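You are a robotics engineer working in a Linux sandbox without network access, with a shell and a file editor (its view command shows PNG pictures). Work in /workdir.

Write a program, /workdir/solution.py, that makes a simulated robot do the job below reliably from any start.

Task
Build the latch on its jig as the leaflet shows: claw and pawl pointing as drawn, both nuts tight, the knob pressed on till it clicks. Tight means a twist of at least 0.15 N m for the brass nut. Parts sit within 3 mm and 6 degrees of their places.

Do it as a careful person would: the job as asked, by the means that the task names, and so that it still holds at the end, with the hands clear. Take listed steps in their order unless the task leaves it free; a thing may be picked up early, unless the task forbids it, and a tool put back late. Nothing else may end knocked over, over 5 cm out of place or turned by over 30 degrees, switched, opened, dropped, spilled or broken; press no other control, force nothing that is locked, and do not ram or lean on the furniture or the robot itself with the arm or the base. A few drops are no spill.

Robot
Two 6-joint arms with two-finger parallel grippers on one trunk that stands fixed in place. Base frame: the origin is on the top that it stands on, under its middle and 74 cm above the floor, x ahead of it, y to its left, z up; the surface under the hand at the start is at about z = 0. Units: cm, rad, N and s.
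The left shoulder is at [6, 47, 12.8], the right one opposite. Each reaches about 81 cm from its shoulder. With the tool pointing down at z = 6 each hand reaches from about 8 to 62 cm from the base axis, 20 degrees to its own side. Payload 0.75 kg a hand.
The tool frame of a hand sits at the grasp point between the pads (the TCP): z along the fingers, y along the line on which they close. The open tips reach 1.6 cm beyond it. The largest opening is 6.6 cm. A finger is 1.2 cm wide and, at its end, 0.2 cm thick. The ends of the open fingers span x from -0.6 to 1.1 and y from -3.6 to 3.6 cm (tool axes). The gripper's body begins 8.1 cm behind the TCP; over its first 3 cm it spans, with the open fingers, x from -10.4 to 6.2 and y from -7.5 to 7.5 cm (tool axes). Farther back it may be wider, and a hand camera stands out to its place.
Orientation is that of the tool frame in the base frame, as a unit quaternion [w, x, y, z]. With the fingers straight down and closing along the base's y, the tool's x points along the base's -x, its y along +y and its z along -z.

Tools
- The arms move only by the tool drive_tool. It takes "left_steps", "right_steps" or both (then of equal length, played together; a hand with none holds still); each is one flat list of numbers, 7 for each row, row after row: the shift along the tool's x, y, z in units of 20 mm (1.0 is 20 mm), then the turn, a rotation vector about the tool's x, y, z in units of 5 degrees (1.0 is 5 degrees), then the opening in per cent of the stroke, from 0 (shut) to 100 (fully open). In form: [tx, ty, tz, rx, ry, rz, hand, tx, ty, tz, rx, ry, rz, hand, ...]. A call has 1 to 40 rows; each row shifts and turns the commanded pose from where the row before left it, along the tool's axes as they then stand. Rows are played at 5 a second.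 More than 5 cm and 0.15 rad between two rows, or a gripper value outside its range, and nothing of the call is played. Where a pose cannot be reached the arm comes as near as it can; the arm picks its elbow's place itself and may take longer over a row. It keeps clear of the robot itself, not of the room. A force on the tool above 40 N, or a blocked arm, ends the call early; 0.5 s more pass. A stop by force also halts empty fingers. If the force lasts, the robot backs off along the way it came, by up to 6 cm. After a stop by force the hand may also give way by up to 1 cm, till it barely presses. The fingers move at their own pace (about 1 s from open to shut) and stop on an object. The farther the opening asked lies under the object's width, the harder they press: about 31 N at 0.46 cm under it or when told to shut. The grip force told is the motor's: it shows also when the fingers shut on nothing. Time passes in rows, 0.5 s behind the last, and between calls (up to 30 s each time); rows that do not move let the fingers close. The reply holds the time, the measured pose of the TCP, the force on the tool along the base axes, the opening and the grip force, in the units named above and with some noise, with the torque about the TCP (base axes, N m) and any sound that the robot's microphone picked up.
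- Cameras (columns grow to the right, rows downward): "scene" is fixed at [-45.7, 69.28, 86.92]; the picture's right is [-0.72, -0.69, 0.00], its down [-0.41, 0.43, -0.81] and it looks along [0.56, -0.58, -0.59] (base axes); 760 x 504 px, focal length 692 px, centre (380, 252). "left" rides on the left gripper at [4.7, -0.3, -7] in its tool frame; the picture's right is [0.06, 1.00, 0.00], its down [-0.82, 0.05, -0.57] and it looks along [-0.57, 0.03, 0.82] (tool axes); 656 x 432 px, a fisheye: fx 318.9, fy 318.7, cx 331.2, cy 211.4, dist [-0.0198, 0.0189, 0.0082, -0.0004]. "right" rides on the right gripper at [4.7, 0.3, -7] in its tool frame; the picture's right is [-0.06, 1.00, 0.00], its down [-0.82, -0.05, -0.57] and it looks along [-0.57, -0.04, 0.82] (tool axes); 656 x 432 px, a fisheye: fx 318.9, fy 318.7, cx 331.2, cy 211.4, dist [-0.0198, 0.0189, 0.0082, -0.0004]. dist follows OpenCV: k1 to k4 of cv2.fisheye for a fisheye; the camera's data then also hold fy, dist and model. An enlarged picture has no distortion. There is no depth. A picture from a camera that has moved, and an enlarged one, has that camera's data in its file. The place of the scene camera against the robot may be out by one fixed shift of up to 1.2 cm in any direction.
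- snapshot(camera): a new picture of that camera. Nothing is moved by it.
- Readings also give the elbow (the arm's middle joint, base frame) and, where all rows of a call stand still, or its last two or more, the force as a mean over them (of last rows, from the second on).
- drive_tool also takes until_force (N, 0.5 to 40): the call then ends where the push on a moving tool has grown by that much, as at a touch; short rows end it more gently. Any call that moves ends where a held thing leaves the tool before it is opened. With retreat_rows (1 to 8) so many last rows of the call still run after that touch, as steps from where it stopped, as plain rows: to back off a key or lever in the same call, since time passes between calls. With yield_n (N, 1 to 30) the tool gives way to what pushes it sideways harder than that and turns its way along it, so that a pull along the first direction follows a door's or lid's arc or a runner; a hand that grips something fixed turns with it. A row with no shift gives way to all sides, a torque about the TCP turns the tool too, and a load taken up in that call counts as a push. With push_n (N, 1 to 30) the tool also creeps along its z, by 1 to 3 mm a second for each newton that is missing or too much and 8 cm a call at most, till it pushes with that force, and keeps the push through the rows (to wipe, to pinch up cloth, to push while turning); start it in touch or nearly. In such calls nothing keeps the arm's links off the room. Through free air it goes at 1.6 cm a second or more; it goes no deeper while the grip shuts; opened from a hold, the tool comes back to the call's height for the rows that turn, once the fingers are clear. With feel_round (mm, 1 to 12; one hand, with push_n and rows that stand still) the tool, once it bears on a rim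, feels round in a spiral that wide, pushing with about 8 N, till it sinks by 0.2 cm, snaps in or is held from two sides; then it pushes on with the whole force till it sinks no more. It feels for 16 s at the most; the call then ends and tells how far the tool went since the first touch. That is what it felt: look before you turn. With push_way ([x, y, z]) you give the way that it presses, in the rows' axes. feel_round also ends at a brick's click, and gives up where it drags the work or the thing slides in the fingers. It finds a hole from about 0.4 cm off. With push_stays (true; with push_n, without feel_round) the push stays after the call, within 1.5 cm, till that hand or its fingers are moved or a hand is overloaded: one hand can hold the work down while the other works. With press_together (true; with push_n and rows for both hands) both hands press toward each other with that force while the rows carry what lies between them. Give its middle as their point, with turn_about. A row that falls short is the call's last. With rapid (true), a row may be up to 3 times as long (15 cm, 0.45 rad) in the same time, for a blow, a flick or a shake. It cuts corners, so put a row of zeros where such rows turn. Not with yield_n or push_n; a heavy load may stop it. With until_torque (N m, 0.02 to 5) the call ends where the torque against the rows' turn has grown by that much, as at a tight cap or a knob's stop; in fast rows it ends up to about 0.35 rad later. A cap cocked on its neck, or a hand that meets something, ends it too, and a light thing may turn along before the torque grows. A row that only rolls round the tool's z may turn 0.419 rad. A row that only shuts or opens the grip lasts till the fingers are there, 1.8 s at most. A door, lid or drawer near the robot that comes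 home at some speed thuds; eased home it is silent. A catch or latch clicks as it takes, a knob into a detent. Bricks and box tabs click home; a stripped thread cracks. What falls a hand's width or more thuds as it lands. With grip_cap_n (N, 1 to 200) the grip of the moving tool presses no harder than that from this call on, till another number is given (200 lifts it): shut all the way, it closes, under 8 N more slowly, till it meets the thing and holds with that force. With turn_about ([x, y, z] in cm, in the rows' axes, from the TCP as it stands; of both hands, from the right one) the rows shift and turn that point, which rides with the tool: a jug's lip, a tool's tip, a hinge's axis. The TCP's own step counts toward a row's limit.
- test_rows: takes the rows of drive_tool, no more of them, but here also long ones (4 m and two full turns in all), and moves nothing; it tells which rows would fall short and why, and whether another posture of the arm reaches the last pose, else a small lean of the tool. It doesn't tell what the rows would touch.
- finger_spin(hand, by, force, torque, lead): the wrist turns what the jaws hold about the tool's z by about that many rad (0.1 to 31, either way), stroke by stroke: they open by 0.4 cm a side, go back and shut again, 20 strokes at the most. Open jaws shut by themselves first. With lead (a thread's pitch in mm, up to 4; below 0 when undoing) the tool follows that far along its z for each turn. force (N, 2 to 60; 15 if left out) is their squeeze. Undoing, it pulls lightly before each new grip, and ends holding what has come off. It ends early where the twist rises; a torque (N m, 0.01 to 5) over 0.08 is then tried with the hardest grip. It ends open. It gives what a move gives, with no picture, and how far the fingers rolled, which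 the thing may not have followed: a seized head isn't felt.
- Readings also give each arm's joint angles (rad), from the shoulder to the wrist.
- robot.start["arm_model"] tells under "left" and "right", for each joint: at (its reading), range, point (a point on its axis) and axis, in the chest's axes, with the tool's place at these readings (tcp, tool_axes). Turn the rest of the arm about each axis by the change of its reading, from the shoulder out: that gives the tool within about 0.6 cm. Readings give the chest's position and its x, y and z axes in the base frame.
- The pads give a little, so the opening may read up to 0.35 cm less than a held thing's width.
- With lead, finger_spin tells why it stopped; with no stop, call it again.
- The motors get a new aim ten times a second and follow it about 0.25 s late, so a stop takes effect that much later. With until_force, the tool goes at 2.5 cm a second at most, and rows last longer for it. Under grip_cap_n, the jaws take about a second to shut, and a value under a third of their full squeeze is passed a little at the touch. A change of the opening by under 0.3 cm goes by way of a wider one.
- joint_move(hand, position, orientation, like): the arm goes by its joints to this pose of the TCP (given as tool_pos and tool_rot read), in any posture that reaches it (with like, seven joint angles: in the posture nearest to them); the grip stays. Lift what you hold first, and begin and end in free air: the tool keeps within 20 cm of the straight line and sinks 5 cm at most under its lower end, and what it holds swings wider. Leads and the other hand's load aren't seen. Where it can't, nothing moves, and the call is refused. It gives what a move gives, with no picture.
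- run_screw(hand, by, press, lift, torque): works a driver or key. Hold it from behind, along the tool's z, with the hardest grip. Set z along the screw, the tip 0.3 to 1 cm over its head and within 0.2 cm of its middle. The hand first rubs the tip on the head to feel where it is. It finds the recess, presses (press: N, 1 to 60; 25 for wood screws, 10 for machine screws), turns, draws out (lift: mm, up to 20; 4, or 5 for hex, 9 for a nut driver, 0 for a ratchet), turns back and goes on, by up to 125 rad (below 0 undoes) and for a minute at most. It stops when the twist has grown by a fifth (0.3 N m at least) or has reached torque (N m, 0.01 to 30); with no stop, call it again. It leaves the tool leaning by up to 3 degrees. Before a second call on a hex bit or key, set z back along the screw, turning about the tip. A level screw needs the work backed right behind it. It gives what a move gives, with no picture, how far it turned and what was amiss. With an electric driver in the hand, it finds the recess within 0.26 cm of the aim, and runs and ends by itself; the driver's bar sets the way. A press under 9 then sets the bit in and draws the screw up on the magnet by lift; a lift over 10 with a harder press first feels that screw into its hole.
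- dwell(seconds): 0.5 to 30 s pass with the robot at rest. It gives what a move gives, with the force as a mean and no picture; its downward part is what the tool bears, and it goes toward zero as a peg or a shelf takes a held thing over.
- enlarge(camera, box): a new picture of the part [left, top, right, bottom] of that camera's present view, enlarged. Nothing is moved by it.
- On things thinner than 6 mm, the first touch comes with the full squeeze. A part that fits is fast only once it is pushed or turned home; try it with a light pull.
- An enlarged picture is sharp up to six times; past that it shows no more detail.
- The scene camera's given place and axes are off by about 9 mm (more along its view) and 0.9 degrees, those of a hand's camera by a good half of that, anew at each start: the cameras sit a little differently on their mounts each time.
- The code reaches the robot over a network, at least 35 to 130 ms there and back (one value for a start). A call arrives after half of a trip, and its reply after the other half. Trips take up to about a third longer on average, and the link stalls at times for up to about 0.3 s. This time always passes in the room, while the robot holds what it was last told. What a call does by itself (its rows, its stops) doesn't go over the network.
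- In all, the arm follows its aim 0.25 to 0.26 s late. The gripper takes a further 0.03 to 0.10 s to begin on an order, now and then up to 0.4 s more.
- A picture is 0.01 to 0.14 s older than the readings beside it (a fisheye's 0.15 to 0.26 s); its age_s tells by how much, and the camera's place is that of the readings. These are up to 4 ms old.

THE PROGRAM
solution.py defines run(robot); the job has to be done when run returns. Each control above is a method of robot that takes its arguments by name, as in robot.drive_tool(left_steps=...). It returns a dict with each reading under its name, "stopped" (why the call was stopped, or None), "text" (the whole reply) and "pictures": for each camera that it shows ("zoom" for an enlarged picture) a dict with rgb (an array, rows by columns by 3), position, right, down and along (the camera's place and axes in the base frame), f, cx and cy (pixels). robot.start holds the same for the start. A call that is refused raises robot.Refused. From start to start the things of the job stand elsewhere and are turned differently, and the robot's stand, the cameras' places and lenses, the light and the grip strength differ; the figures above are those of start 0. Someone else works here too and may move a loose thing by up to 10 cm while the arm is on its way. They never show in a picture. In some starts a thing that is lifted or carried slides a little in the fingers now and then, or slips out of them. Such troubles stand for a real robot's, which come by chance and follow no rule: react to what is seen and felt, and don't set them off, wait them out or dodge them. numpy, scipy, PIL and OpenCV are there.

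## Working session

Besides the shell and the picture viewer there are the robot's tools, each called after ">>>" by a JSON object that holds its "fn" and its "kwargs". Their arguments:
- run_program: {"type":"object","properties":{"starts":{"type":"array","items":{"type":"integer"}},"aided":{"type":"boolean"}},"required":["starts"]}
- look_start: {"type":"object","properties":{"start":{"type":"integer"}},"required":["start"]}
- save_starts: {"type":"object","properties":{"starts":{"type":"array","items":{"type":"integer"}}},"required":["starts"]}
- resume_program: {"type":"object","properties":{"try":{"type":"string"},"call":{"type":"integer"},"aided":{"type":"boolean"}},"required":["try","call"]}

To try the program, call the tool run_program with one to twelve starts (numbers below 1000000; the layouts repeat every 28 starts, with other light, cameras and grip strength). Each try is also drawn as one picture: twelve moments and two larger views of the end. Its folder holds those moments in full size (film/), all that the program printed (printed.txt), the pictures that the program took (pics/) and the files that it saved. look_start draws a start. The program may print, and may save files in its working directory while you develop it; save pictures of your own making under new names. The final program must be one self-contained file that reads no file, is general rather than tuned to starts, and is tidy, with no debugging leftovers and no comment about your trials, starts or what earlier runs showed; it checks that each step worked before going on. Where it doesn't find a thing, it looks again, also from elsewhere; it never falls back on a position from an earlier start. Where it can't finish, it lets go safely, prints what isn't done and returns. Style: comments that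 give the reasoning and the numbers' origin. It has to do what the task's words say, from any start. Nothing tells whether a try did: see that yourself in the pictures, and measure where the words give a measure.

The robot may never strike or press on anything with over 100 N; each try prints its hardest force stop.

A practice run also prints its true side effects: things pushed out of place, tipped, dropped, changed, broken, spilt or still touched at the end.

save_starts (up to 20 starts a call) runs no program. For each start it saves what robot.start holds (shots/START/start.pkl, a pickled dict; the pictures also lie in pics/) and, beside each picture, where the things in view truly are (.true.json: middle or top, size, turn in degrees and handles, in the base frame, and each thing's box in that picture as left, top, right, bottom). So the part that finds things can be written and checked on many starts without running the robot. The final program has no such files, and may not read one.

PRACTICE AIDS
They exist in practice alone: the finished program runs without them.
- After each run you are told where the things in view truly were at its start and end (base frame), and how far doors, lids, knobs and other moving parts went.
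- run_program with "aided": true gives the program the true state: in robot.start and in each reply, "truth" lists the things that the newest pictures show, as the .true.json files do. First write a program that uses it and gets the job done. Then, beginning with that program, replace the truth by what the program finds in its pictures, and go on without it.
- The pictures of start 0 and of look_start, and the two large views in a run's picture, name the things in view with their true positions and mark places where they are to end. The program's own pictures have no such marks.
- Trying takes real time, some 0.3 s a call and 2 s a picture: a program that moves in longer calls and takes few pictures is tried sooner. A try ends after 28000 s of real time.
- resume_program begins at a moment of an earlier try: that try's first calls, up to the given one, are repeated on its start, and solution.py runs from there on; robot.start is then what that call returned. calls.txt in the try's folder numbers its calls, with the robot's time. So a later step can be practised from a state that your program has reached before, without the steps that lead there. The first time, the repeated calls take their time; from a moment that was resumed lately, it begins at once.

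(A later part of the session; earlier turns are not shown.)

>>> {"fn": "run_program", "kwargs": {"starts": [340,341,342,343,344,345,346,347,348,349,350,351]}}

```text
start 340: the program ran to its end; ended at 1074 s after 633 calls; force stops 0; side effects: none; picture: runs/058_start340/film.png
truly, at the start (base frame, cm): latch bracket middle [35.3, 29.9, 2.3], turned 170.0 degrees; pivot bolt middle [35.7, -13.7, 1.8], turned -112.0 degrees; pivot bolt middle [36.8, 14.3, 1.8], turned 59.0 degrees; forked claw middle [47.7, -32.7, 0.4], turned 172.0 degrees; latch pawl middle [36.1, -41.4, 1.0], turned 138.0 degrees; cover strap middle [32.3, -30.8, 1.4], turned -67.0 degrees; brass nut middle [10.1, 9.7, 0.8], turned -78.0 degrees; brass nut middle [45.3, -17.6, 0.8], turned 67.0 degrees; release knob middle [43.5, 8.7, 1.3], turned 101.0 degrees; bracket rest middle [32.5, 30.1, 0.6], turned -108.0 degrees; strap rest middle [32.3, -30.8, 0.6], turned -67.0 degrees; leaflet middle [62.4, -2.0, 13.3], turned -90.0 degrees
truly, at the end (base frame, cm): latch bracket middle [38.6, -2.0, 4.1], turned -91.0 degrees; pivot bolt middle [38.3, -5.7, 4.0], turned 145.0 degrees; pivot bolt middle [37.6, 1.1, 4.0], turned 26.0 degrees; forked claw middle [36.6, -5.6, 3.7], turned -90.0 degrees; latch pawl middle [38.9, 0.1, 4.3], turned -89.0 degrees; cover strap middle [38.0, -2.3, 4.3], turned -84.0 degrees; brass nut middle [37.6, 1.1, 5.3], turned 163.0 degrees; brass nut middle [38.3, -5.7, 5.3], turned -27.0 degrees; release knob middle [40.4, 2.9, 5.4], turned 174.0 degrees; bracket rest middle [32.5, 30.1, 0.6], turned -108.0 degrees; strap rest middle [32.1, -30.9, 0.6], turned -67.0 degrees

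start 341: the program ran to its end; ended at 1121 s after 669 calls; force stops 0; side effects: none; picture: runs/058_start341/film.png
truly, at the start (base frame, cm): latch bracket middle [28.5, 0.5, 1.6], turned -33.0 degrees; pivot bolt middle [20.5, 22.7, 1.8], turned 49.0 degrees; pivot bolt middle [39.0, 20.2, 1.8], turned -95.0 degrees; forked claw middle [23.3, -19.6, 0.4], turned -131.0 degrees; latch pawl middle [34.8, -30.5, 1.0], turned 42.0 degrees; cover strap middle [44.8, -18.9, 1.4], turned -113.0 degrees; brass nut middle [41.1, 15.2, 0.8], turned -69.0 degrees; brass nut middle [42.0, -8.8, 0.8], turned -142.0 degrees; release knob middle [26.7, 21.9, 1.3], turned -32.0 degrees; strap rest middle [44.8, -18.9, 0.6], turned -113.0 degrees; bracket rest middle [38.0, 30.0, 0.6], turned -90.0 degrees; leaflet middle [61.5, 4.2, 13.3], turned -93.0 degrees
truly, at the end (base frame, cm): latch bracket middle [38.5, 3.0, 4.1], turned -91.0 degrees; pivot bolt middle [37.6, 6.1, 4.0], turned -34.0 degrees; pivot bolt middle [38.3, -0.7, 4.0], turned -35.0 degrees; forked claw middle [36.6, -0.6, 3.7], turned -87.0 degrees; latch pawl middle [39.0, 5.2, 4.3], turned -88.0 degrees; cover strap middle [37.9, 2.7, 4.3], turned -85.0 degrees; brass nut middle [37.6, 6.1, 5.3], turned -42.0 degrees; brass nut middle [38.3, -0.7, 5.3], turned -164.0 degrees; release knob middle [40.3, 8.0, 5.4], turned 12.0 degrees; bracket rest middle [38.0, 30.0, 0.6], turned -90.0 degrees; strap rest middle [44.8, -18.9, 0.6], turned -113.0 degrees

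start 342: the program ran to its end; ended at 857 s after 692 calls; force stops 0; side effects: none; picture: runs/058_start342/film.png
truly, at the start (base frame, cm): latch bracket middle [19.9, 9.2, 1.8], turned -116.0 degrees; pivot bolt middle [10.2, -4.2, 1.8], turned -18.0 degrees; pivot bolt middle [32.2, -6.8, 1.8], turned -62.0 degrees; forked claw middle [20.0, -49.7, 0.4], turned -22.0 degrees; latch pawl middle [24.3, -21.1, 1.0], turned -175.0 degrees; cover strap middle [22.9, -37.7, 1.4], turned -92.0 degrees; brass nut middle [5.4, -17.5, 0.8], turned 114.0 degrees; brass nut middle [30.9, -0.4, 0.8], turned 172.0 degrees; release knob middle [8.4, -13.2, 1.3], turned 112.0 degrees; strap rest middle [22.9, -37.7, 0.6], turned -92.0 degrees; bracket rest middle [16.5, 15.2, 0.6], turned -60.0 degrees; leaflet middle [47.4, -7.0, 13.3], turned -90.0 degrees
truly, at the end (base frame, cm): latch bracket middle [23.4, -7.0, 4.1], turned -89.0 degrees; pivot bolt middle [22.6, -3.9, 4.0], turned -155.0 degrees; forked claw middle [21.6, -10.5, 3.7], turned -90.0 degrees; latch pawl middle [23.9, -4.9, 4.3], turned -89.0 degrees; cover strap middle [23.0, -7.3, 4.3], turned -84.0 degrees; brass nut middle [22.6, -3.9, 5.3], turned 99.0 degrees; brass nut middle [23.3, -10.7, 5.3], turned 134.0 degrees; release knob middle [25.4, -2.0, 5.4], turned -173.0 degrees; strap rest middle [22.9, -37.7, 0.6], turned -92.0 degrees; bracket rest middle [16.3, 15.3, 0.6], turned -61.0 degrees; leaflet middle [47.4, -7.0, 13.3], turned -90.0 degrees

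start 343: the program ran to its end; ended at 1037 s after 676 calls; force stops 0; side effects: none; picture: runs/058_start343/film.png
truly, at the start (base frame, cm): latch bracket middle [21.3, 10.9, 1.1], turned -50.0 degrees; pivot bolt middle [34.8, 3.8, 1.8], turned 23.0 degrees; pivot bolt middle [46.3, -10.6, 1.8], turned -155.0 degrees; forked claw middle [28.8, -29.4, 0.4], turned -172.0 degrees; latch pawl middle [44.5, -44.4, 1.0], turned -70.0 degrees; cover strap middle [40.3, -22.4, 1.4], turned -99.0 degrees; brass nut middle [42.1, 4.8, 0.8], turned -164.0 degrees; brass nut middle [19.3, -16.5, 0.8], turned 171.0 degrees; release knob middle [45.9, -22.3, 1.3], turned -175.0 degrees; bracket rest middle [30.9, 17.7, 0.6], turned -91.0 degrees; leaflet middle [61.1, -7.4, 13.3], turned -86.0 degrees; strap rest middle [40.3, -22.4, 0.6], turned -99.0 degrees
truly, at the end (base frame, cm): latch bracket middle [38.5, -6.9, 4.1], turned -91.0 degrees; pivot bolt middle [38.3, -10.7, 4.0], turned -95.0 degrees; pivot bolt middle [37.6, -3.9, 4.0], turned -154.0 degrees; forked claw middle [36.5, -10.5, 3.7], turned -90.0 degrees; latch pawl middle [38.9, -4.9, 4.3], turned -90.0 degrees; cover strap middle [38.0, -7.3, 4.3], turned -84.0 degrees; brass nut middle [38.3, -10.7, 5.3], turned 132.0 degrees; brass nut middle [37.6, -3.9, 5.3], turned -24.0 degrees; release knob middle [40.4, -2.1, 5.4], turned -100.0 degrees; strap rest middle [40.3, -22.4, 0.6], turned -99.0 degrees; bracket rest middle [30.9, 17.7, 0.6], turned -91.0 degrees

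start 344: the program ran to its end; ended at 919 s after 619 calls; force stops 0; side effects: none; picture: runs/058_start344/film.png
truly, at the start (base frame, cm): latch bracket middle [22.9, 27.6, 1.6], turned -105.0 degrees; pivot bolt middle [29.8, 12.2, 1.8], turned -69.0 degrees; pivot bolt middle [20.7, 1.8, 1.8], turned 160.0 degrees; forked claw middle [25.9, -20.1, 0.4], turned 89.0 degrees; latch pawl middle [38.6, -44.7, 1.0], turned 130.0 degrees; cover strap middle [40.8, -26.5, 1.4], turned -125.0 degrees; brass nut middle [25.0, -37.7, 0.8], turned -98.0 degrees; brass nut middle [24.4, -29.2, 0.8], turned 20.0 degrees; release knob middle [37.1, 5.9, 1.3], turned -100.0 degrees; strap rest middle [40.8, -26.5, 0.6], turned -125.0 degrees; leaflet middle [53.1, 3.7, 13.3], turned -93.0 degrees; bracket rest middle [32.3, 27.6, 0.6], turned -54.0 degrees
truly, at the end (base frame, cm): latch bracket middle [33.4, -6.9, 4.1], turned -90.0 degrees; pivot bolt middle [33.3, -10.7, 4.0], turned -34.0 degrees; pivot bolt middle [32.6, -3.9, 4.0], turned 26.0 degrees; forked claw middle [31.6, -10.5, 3.7], turned -90.0 degrees; latch pawl middle [33.9, -4.9, 4.3], turned -88.0 degrees; cover strap middle [32.9, -7.3, 4.3], turned -84.0 degrees; brass nut middle [32.6, -3.9, 5.3], turned -109.0 degrees; brass nut middle [33.3, -10.7, 5.3], turned -119.0 degrees; release knob middle [35.3, -2.0, 5.4], turned -87.0 degrees; bracket rest middle [32.1, 27.6, 0.6], turned -54.0 degrees; strap rest middle [40.8, -26.5, 0.6], turned -125.0 degrees

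start 345: the program ran to its end; ended at 1016 s after 913 calls; force stops 0; side effects: none; picture: runs/058_start345/film.png
truly, at the start (base frame, cm): latch bracket middle [18.9, 23.2, 2.3], turned -91.0 degrees; pivot bolt middle [29.7, 20.2, 1.8], turned -67.0 degrees; pivot bolt middle [9.8, 4.8, 1.8], turned -102.0 degrees; forked claw middle [37.3, 11.2, 0.4], turned 45.0 degrees; latch pawl middle [15.5, -11.5, 1.0], turned 173.0 degrees; cover strap middle [29.7, -15.4, 1.4], turned -99.0 degrees; brass nut middle [17.6, 7.2, 0.8], turned -131.0 degrees; brass nut middle [15.8, -27.1, 0.8], turned -159.0 degrees; release knob middle [13.7, -1.3, 1.3], turned 115.0 degrees; strap rest middle [29.7, -15.4, 0.6], turned -99.0 degrees; leaflet middle [52.5, 4.7, 13.3], turned -90.0 degrees; bracket rest middle [14.8, 24.2, 0.6], turned -65.0 degrees
truly, at the end (base frame, cm): latch bracket middle [28.5, 3.1, 4.1], turned -91.0 degrees; pivot bolt middle [27.6, 6.1, 4.0], turned -95.0 degrees; pivot bolt middle [28.3, -0.7, 4.0], turned 25.0 degrees; forked claw middle [26.6, -0.5, 3.7], turned -91.0 degrees; latch pawl middle [28.9, 5.1, 4.3], turned -91.0 degrees; cover strap middle [28.0, 2.7, 4.3], turned 96.0 degrees; brass nut middle [27.6, 6.1, 5.3], turned -1.0 degrees; brass nut middle [28.3, -0.7, 5.3], turned -152.0 degrees; release knob middle [30.4, 7.9, 5.4], turned 144.0 degrees; bracket rest middle [14.5, 24.7, 0.6], turned -64.0 degrees; strap rest middle [29.7, -15.5, 0.6], turned -99.0 degrees

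start 346: the program ran to its end; ended at 872 s after 548 calls; force stops 0; side effects: none; picture: runs/058_start346/film.png
truly, at the start (base frame, cm): latch bracket middle [26.9, 12.3, 2.0], turned 149.0 degrees; pivot bolt middle [11.4, -0.9, 1.8], turned -14.0 degrees; pivot bolt middle [41.4, -0.7, 1.8], turned -99.0 degrees; forked claw middle [20.2, -2.2, 0.4], turned 99.0 degrees; latch pawl middle [32.4, -22.2, 1.0], turned 22.0 degrees; cover strap middle [39.5, -36.6, 1.4], turned -72.0 degrees; brass nut middle [23.9, -17.7, 0.8], turned -100.0 degrees; brass nut middle [18.7, -12.3, 0.8], turned -25.0 degrees; release knob middle [26.3, -31.5, 1.3], turned 131.0 degrees; bracket rest middle [23.4, 17.7, 0.6], turned -99.0 degrees; leaflet middle [54.9, -15.3, 13.3], turned -87.0 degrees; strap rest middle [39.5, -36.6, 0.6], turned -72.0 degrees
truly, at the end (base frame, cm): latch bracket middle [33.4, -6.9, 4.1], turned -89.0 degrees; pivot bolt middle [32.6, -3.9, 4.0], turned -154.0 degrees; pivot bolt middle [33.3, -10.7, 4.0], turned 85.0 degrees; forked claw middle [31.6, -10.5, 3.7], turned -91.0 degrees; latch pawl middle [33.9, -4.9, 4.3], turned -89.0 degrees; cover strap middle [32.9, -7.3, 4.3], turned -84.0 degrees; brass nut middle [33.3, -10.7, 5.3], turned 54.0 degrees; brass nut middle [32.6, -3.9, 5.3], turned -129.0 degrees; release knob middle [35.4, -2.0, 5.4], turned -80.0 degrees; strap rest middle [39.5, -36.7, 0.6], turned -72.0 degrees; bracket rest middle [23.5, 17.8, 0.6], turned -98.0 degrees; leaflet middle [54.9, -15.3, 13.3], turned -87.0 degrees

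start 347: the program ran to its end; ended at 1170 s after 783 calls; force stops 0; side effects: none; picture: runs/058_start347/film.png
truly, at the start (base frame, cm): latch bracket middle [22.0, 23.6, 1.6], turned -26.0 degrees; pivot bolt middle [12.7, -10.2, 1.8], turned -31.0 degrees; pivot bolt middle [39.1, 10.2, 1.8], turned -111.0 degrees; forked claw middle [44.4, -47.2, 0.4], turned 150.0 degrees; latch pawl middle [23.5, -45.6, 1.0], turned -6.0 degrees; cover strap middle [44.7, -34.8, 1.4], turned -112.0 degrees; brass nut middle [18.3, -1.5, 0.8], turned 64.0 degrees; brass nut middle [19.8, -11.1, 0.8], turned 97.0 degrees; release knob middle [31.6, -29.9, 1.3], turned -91.0 degrees; strap rest middle [44.7, -34.8, 0.6], turned -112.0 degrees; leaflet middle [56.2, -3.1, 13.3], turned -91.0 degrees; bracket rest middle [29.6, 26.1, 0.6], turned -66.0 degrees
truly, at the end (base frame, cm): latch bracket middle [33.4, -6.9, 4.1], turned -89.0 degrees; pivot bolt middle [32.6, -3.9, 4.0], turned 26.0 degrees; pivot bolt middle [33.3, -10.7, 4.0], turned 146.0 degrees; forked claw middle [31.6, -10.5, 3.7], turned -90.0 degrees; latch pawl middle [33.9, -4.9, 4.3], turned -89.0 degrees; cover strap middle [32.9, -7.3, 4.3], turned 96.0 degrees; brass nut middle [32.6, -3.9, 5.3], turned -95.0 degrees; brass nut middle [33.3, -10.7, 5.3], turned 154.0 degrees; release knob middle [35.4, -2.1, 5.4], turned -136.0 degrees; strap rest middle [44.7, -34.8, 0.6], turned -112.0 degrees; bracket rest middle [29.6, 26.1, 0.6], turned -66.0 degrees
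Beginning the step again: the fingers did not close well on the claw.
Beginning the step again: the claw is not where it was.
Beginning the step again: the nut has slipped out of the fingers.

start 348: the program ran to its end; ended at 1189 s after 775 calls; force stops 0; side effects: none; picture: runs/058_start348/film.png
truly, at the start (base frame, cm): latch bracket middle [30.4, 14.6, 1.1], turned -170.0 degrees; pivot bolt middle [24.2, -35.0, 1.8], turned -175.0 degrees; pivot bolt middle [21.9, -20.5, 1.8], turned 95.0 degrees; forked claw middle [12.3, -30.0, 0.4], turned 16.0 degrees; latch pawl middle [25.2, -53.5, 1.0], turned 161.0 degrees; cover strap middle [31.9, -28.5, 1.4], turned -115.0 degrees; brass nut middle [36.3, 4.7, 0.8], turned 56.0 degrees; brass nut middle [12.8, -13.4, 0.8], turned -171.0 degrees; release knob middle [18.5, -26.5, 1.3], turned -65.0 degrees; strap rest middle [31.9, -28.5, 0.6], turned -115.0 degrees; leaflet middle [57.4, -16.5, 13.3], turned -91.0 degrees
truly, at the end (base frame, cm): latch bracket middle [33.4, -11.9, 4.1], turned -89.0 degrees; pivot bolt middle [33.3, -15.7, 4.0], turned -154.0 degrees; pivot bolt middle [32.6, -8.9, 4.0], turned 26.0 degrees; forked claw middle [31.5, -15.5, 3.7], turned -90.0 degrees; latch pawl middle [33.9, -9.9, 4.3], turned -89.0 degrees; cover strap middle [32.9, -12.3, 4.3], turned -84.0 degrees; brass nut middle [33.3, -15.7, 5.3], turned 113.0 degrees; brass nut middle [32.6, -8.9, 5.3], turned 75.0 degrees; release knob middle [35.3, -7.0, 5.4], turned -51.0 degrees; strap rest middle [31.9, -28.6, 0.6], turned -115.0 degrees; leaflet middle [57.4, -16.5, 13.3], turned -91.0 degrees; bracket rest middle [21.8, 9.9, 0.6], turned -89.0 degrees
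Beginning the step again: the left bolt does not go in.
Beginning the step again: the bracket is not where it was.

start 349: the program ran to its end; ended at 1248 s after 770 calls; force stops 0; side effects: none; picture: runs/058_start349/film.png
truly, at the start (base frame, cm): latch bracket middle [38.3, 36.1, 2.3], turned 141.0 degrees; pivot bolt middle [26.9, 10.8, 1.8], turned -156.0 degrees; pivot bolt middle [26.3, 4.9, 1.8], turned 58.0 degrees; forked claw middle [39.5, -27.4, 0.4], turned -78.0 degrees; latch pawl middle [25.7, -2.1, 1.0], turned -158.0 degrees; cover strap middle [30.7, -20.0, 1.4], turned -64.0 degrees; brass nut middle [16.9, -34.0, 0.8], turned 75.0 degrees; brass nut middle [41.0, 15.4, 0.8], turned -15.0 degrees; release knob middle [30.5, 19.6, 1.3], turned 177.0 degrees; strap rest middle [30.7, -20.0, 0.6], turned -64.0 degrees; bracket rest middle [35.8, 34.1, 0.6], turned -87.0 degrees; leaflet middle [61.0, 7.4, 13.3], turned -90.0 degrees
truly, at the end (base frame, cm): latch bracket middle [38.5, 3.0, 4.1], turned -91.0 degrees; pivot bolt middle [37.6, 6.1, 4.0], turned -154.0 degrees; pivot bolt middle [38.3, -0.7, 4.0], turned 25.0 degrees; forked claw middle [36.6, -0.5, 3.7], turned -91.0 degrees; latch pawl middle [38.9, 5.1, 4.3], turned -89.0 degrees; cover strap middle [38.0, 2.7, 4.3], turned 96.0 degrees; brass nut middle [38.3, -0.7, 5.3], turned 110.0 degrees; brass nut middle [37.6, 6.1, 5.3], turned 86.0 degrees; release knob middle [40.4, 8.0, 5.4], turned -93.0 degrees; bracket rest middle [35.7, 34.2, 0.6], turned -87.0 degrees; strap rest middle [30.7, -20.1, 0.6], turned -65.0 degrees
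Beginning the step again: the pawl does not sit right.

start 350: the program ran to its end; ended at 1082 s after 741 calls; force stops 0; side effects: none; picture: runs/058_start350/film.png
truly, at the start (base frame, cm): latch bracket middle [18.7, 7.9, 1.5], turned -147.0 degrees; pivot bolt middle [41.6, 8.1, 1.8], turned 70.0 degrees; pivot bolt middle [30.0, 17.5, 1.8], turned -167.0 degrees; forked claw middle [20.4, 3.2, 0.4], turned 73.0 degrees; latch pawl middle [19.7, -32.2, 1.0], turned 141.0 degrees; cover strap middle [32.0, -12.4, 1.4], turned -70.0 degrees; brass nut middle [39.6, -14.7, 0.8], turned -90.0 degrees; brass nut middle [41.9, -35.3, 0.8], turned 131.0 degrees; release knob middle [7.3, -4.9, 1.3], turned -95.0 degrees; strap rest middle [32.0, -12.4, 0.6], turned -70.0 degrees; leaflet middle [57.4, 3.0, 13.3], turned -90.0 degrees; bracket rest middle [33.0, 30.0, 0.6], turned -90.0 degrees
truly, at the end (base frame, cm): latch bracket middle [33.5, 3.0, 4.1], turned -90.0 degrees; pivot bolt middle [33.3, -0.7, 4.0], turned 88.0 degrees; pivot bolt middle [32.6, 6.1, 4.0], turned 146.0 degrees; forked claw middle [31.5, -0.6, 3.7], turned -90.0 degrees; latch pawl middle [33.9, 5.1, 4.3], turned -90.0 degrees; cover strap middle [32.9, 2.7, 4.3], turned 95.0 degrees; brass nut middle [32.6, 6.1, 5.3], turned -17.0 degrees; brass nut middle [33.3, -0.7, 5.3], turned -86.0 degrees; release knob middle [35.4, 7.9, 5.4], turned -80.0 degrees; bracket rest middle [33.0, 30.0, 0.6], turned -90.0 degrees; strap rest middle [31.9, -12.5, 0.6], turned -70.0 degrees
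Beginning the step again: the fingers did not close well on the bolt.

start 351: the program ran to its end; ended at 969 s after 685 calls; force stops 0; side effects: none; picture: runs/058_start351/film.png
truly, at the start (base frame, cm): latch bracket middle [42.3, 28.3, 2.3], turned -102.0 degrees; pivot bolt middle [34.3, -19.7, 1.8], turned -55.0 degrees; pivot bolt middle [25.6, -10.1, 1.8], turned 158.0 degrees; forked claw middle [16.0, 0.3, 0.4], turned -75.0 degrees; latch pawl middle [24.0, -16.9, 1.0], turned -173.0 degrees; cover strap middle [32.1, -30.9, 1.4], turned -57.0 degrees; brass nut middle [4.9, 11.4, 0.8], turned 12.0 degrees; brass nut middle [10.2, -26.5, 0.8], turned -33.0 degrees; release knob middle [18.2, -26.9, 1.3], turned -164.0 degrees; strap rest middle [32.1, -30.9, 0.6], turned -57.0 degrees; bracket rest middle [44.1, 24.6, 0.6], turned -113.0 degrees; leaflet middle [55.1, -8.0, 13.3], turned -89.0 degrees
truly, at the end (base frame, cm): latch bracket middle [33.4, -2.0, 4.1], turned -89.0 degrees; pivot bolt middle [32.6, 1.1, 4.0], turned -34.0 degrees; pivot bolt middle [33.3, -5.7, 4.0], turned 25.0 degrees; forked claw middle [31.6, -5.6, 3.7], turned -90.0 degrees; latch pawl middle [33.9, 0.1, 4.3], turned -90.0 degrees; cover strap middle [32.9, -2.3, 4.3], turned -85.0 degrees; brass nut middle [32.6, 1.1, 5.3], turned -30.0 degrees; brass nut middle [33.3, -5.7, 5.3], turned -4.0 degrees; release knob middle [35.4, 2.9, 5.4], turned -14.0 degrees; strap rest middle [32.0, -30.9, 0.6], turned -57.0 degrees; bracket rest middle [44.1, 24.6, 0.6], turned -112.0 degrees; leaflet middle [55.1, -8.0, 13.3], turned -89.0 degrees
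```

```bash
cd /workdir && python3 - <<'E'
import numpy as np, cv2, glob
# start: jig x,y (cm), then bracket, claw, pawl, strap, nutL, nutR, knob as x,y,z,yaw
D={340:((38,-2.3),[(38.6,-2.0,4.1,-91),(36.6,-5.6,3.7,-90),(38.9,.1,4.3,-89),(38.0,-2.3,4.3,-84),(37.6,1.1,5.3),(38.3,-5.7,5.3),(40.4,2.9,5.4)]),
341:((38,2.7),[(38.5,3.0,4.1,-91),(36.6,-.6,3.7,-87),(39.0,5.2,4.3,-88),(37.9,2.7,4.3,-85),(37.6,6.1,5.3),(38.3,-.7,5.3),(40.3,8.0,5.4)]),
342:((23,-7.3),[(23.4,-7.0,4.1,-89),(21.6,-10.5,3.7,-90),(23.9,-4.9,4.3,-89),(23.0,-7.3,4.3,-84),(22.6,-3.9,5.3),(23.3,-10.7,5.3),(25.4,-2.0,5.4)]),
343:((38,-7.3),[(38.5,-6.9,4.1,-91),(36.5,-10.5,3.7,-90),(38.9,-4.9,4.3,-90),(38.0,-7.3,4.3,-84),(37.6,-3.9,5.3),(38.3,-10.7,5.3),(40.4,-2.1,5.4)]),
344:((33,-7.3),[(33.4,-6.9,4.1,-90),(31.6,-10.5,3.7,-90),(33.9,-4.9,4.3,-88),(32.9,-7.3,4.3,-84),(32.6,-3.9,5.3),(33.3,-10.7,5.3),(35.3,-2.0,5.4)]),
345:((28,2.7),[(28.5,3.1,4.1,-91),(26.6,-.5,3.7,-91),(28.9,5.1,4.3,-91),(28.0,2.7,4.3,-84),(27.6,6.1,5.3),(28.3,-.7,5.3),(30.4,7.9,5.4)]),
346:((33,-7.3),[(33.4,-6.9,4.1,-89),(31.6,-10.5,3.7,-91),(33.9,-4.9,4.3,-89),(32.9,-7.3,4.3,-84),(32.6,-3.9,5.3),(33.3,-10.7,5.3),(35.4,-2.0,5.4)]),
347:((33,-7.3),[(33.4,-6.9,4.1,-89),(31.6,-10.5,3.7,-90),(33.9,-4.9,4.3,-89),(32.9,-7.3,4.3,-84),(32.6,-3.9,5.3),(33.3,-10.7,5.3),(35.4,-2.1,5.4)]),
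348:((33,-12.3),[(33.4,-11.9,4.1,-89),(31.5,-15.5,3.7,-90),(33.9,-9.9,4.3,-89),(32.9,-12.3,4.3,-84),(32.6,-8.9,5.3),(33.3,-15.7,5.3),(35.3,-7.0,5.4)]),
349:((38,2.7),[(38.5,3.0,4.1,-91),(36.6,-.5,3.7,-91),(38.9,5.1,4.3,-89),(38.0,2.7,4.3,-84),(37.6,6.1,5.3),(38.3,-.7,5.3),(40.4,8.0,5.4)]),
350:((33,2.7),[(33.5,3.0,4.1,-90),(31.5,-.6,3.7,-90),(33.9,5.1,4.3,-90),(32.9,2.7,4.3,-85),(32.6,6.1,5.3),(33.3,-.7,5.3),(35.4,7.9,5.4)]),
351:((33,-2.3),[(33.4,-2.0,4.1,-89),(31.6,-5.6,3.7,-90),(33.9,.1,4.3,-90),(32.9,-2.3,4.3,-85),(32.6,1.1,5.3),(33.3,-5.7,5.3),(35.4,2.9,5.4)])}
rel=np.array([[np.array(p[:3])-(*j,0) for p in ps] for j,ps in D.values()])*10
yaw=np.array([[p[3] for p in ps[:4]] for j,ps in D.values()])-(-90,-90,-90.8,-84.1)
for s,r,y in zip(D,rel,yaw): print(s,'largest offset from the median place %.1f mm, largest turn %.1f deg'%(np.linalg.norm(r-np.median(rel,0),axis=1).max(),np.abs(y).max()))
ims=[]
for s in D:
    f=sorted(glob.glob(f'runs/058_start{s}/pics/*_zoom.png'),key=lambda p:int(p.split('/')[-1].split('_')[0]))[-1]
    im=cv2.resize(cv2.imread(f),(440,330)); cv2.putText(im,str(s),(5,25),0,.8,(0,0,255),2); ims.append(im)
cv2.imwrite('view/end058.png',np.vstack([np.hstack(ims[i:i+4]) for i in (0,4,8)]))
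E
md5sum solution.py old/final_058.py; head -30 solution.py
```

```text
340 largest offset from the median place 1.6 mm, largest turn 1.8 deg
341 largest offset from the median place 1.4 mm, largest turn 3.0 deg
342 largest offset from the median place 1.0 mm, largest turn 1.8 deg
343 largest offset from the median place 1.0 mm, largest turn 1.0 deg
344 largest offset from the median place 1.1 mm, largest turn 2.8 deg
345 largest offset from the median place 1.0 mm, largest turn 1.0 deg
346 largest offset from the median place 0.7 mm, largest turn 1.8 deg
347 largest offset from the median place 0.7 mm, largest turn 1.8 deg
348 largest offset from the median place 1.1 mm, largest turn 1.8 deg
349 largest offset from the median place 1.0 mm, largest turn 1.8 deg
350 largest offset from the median place 1.4 mm, largest turn 0.9 deg
351 largest offset from the median place 1.0 mm, largest turn 1.0 deg
d57431ba3a897984bd2863a021cf865f  solution.py
d57431ba3a897984bd2863a021cf865f  old/final_058.py
"""Builds the latch on its jig: two bolts, the bracket, pawl and claw, the strap, two nuts and the knob.

The fits leave about a millimetre of play, while the arms' readings are off by several and by degrees.
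So nothing is placed by readings alone. Each thing has a shape whose edges are fitted to the hand
cameras' pictures, and one filter learns the poses of the things together with the errors of the arms.
A part is then lined up with its pins in a picture that shows both.

Every step is checked, by sight or by feel. If one fails, the hands are freed, lost parts are looked
for anew and the step begins again.
"""
import contextlib
import functools
import itertools
import math
from typing import NamedTuple

import cv2
import numpy as np
from scipy.linalg import block_diag
from scipy.spatial import ConvexHull
from scipy.spatial.distance import cdist
from scipy.spatial.transform import Rotation


# ----------------------------------------------------------------------------------------------
# Poses. Lengths are in mm, poses are 4 x 4 matrices, and angles are in degrees unless noted.
# ----------------------------------------------------------------------------------------------
UP = np.array([0.0, 0.0, 1.0])
```

View /workdir/view/end058.png

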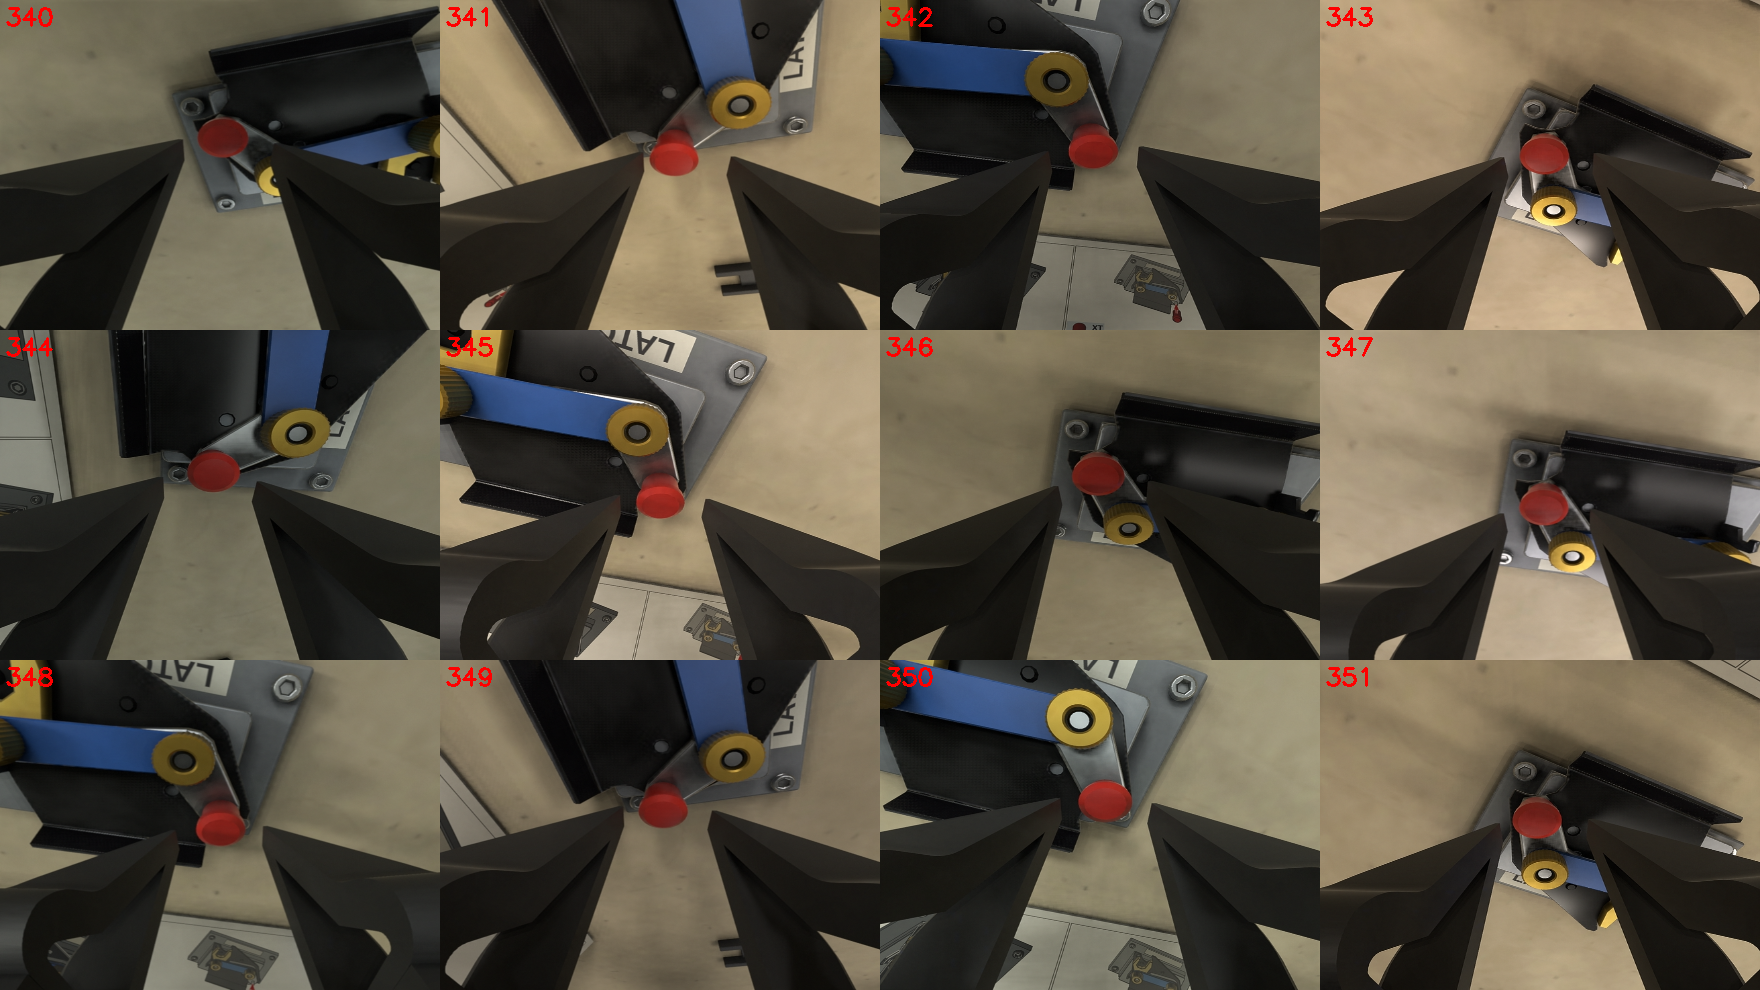

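View /workdir/runs/058_start347/film.png

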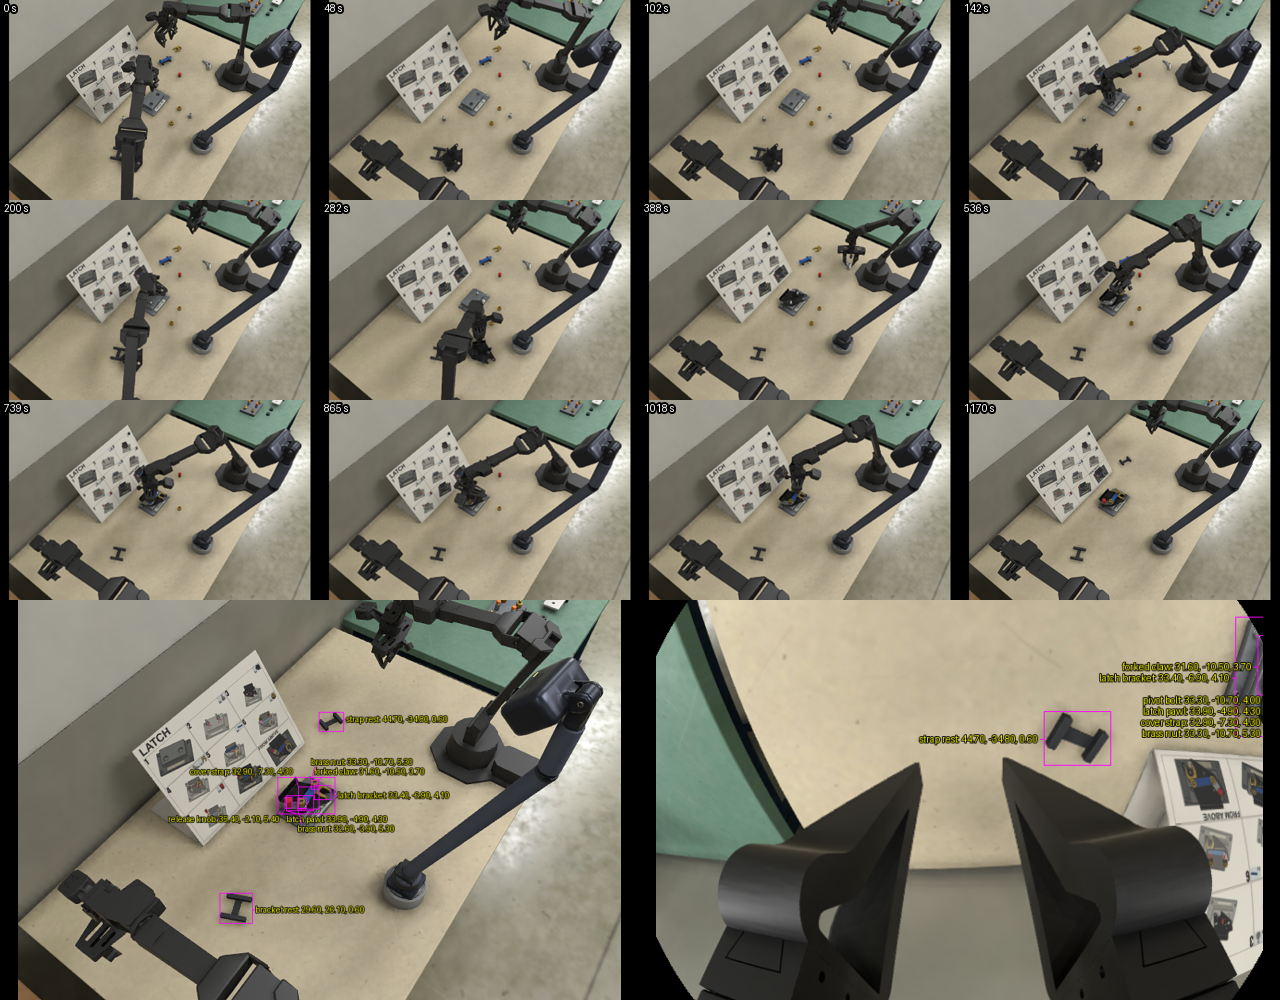

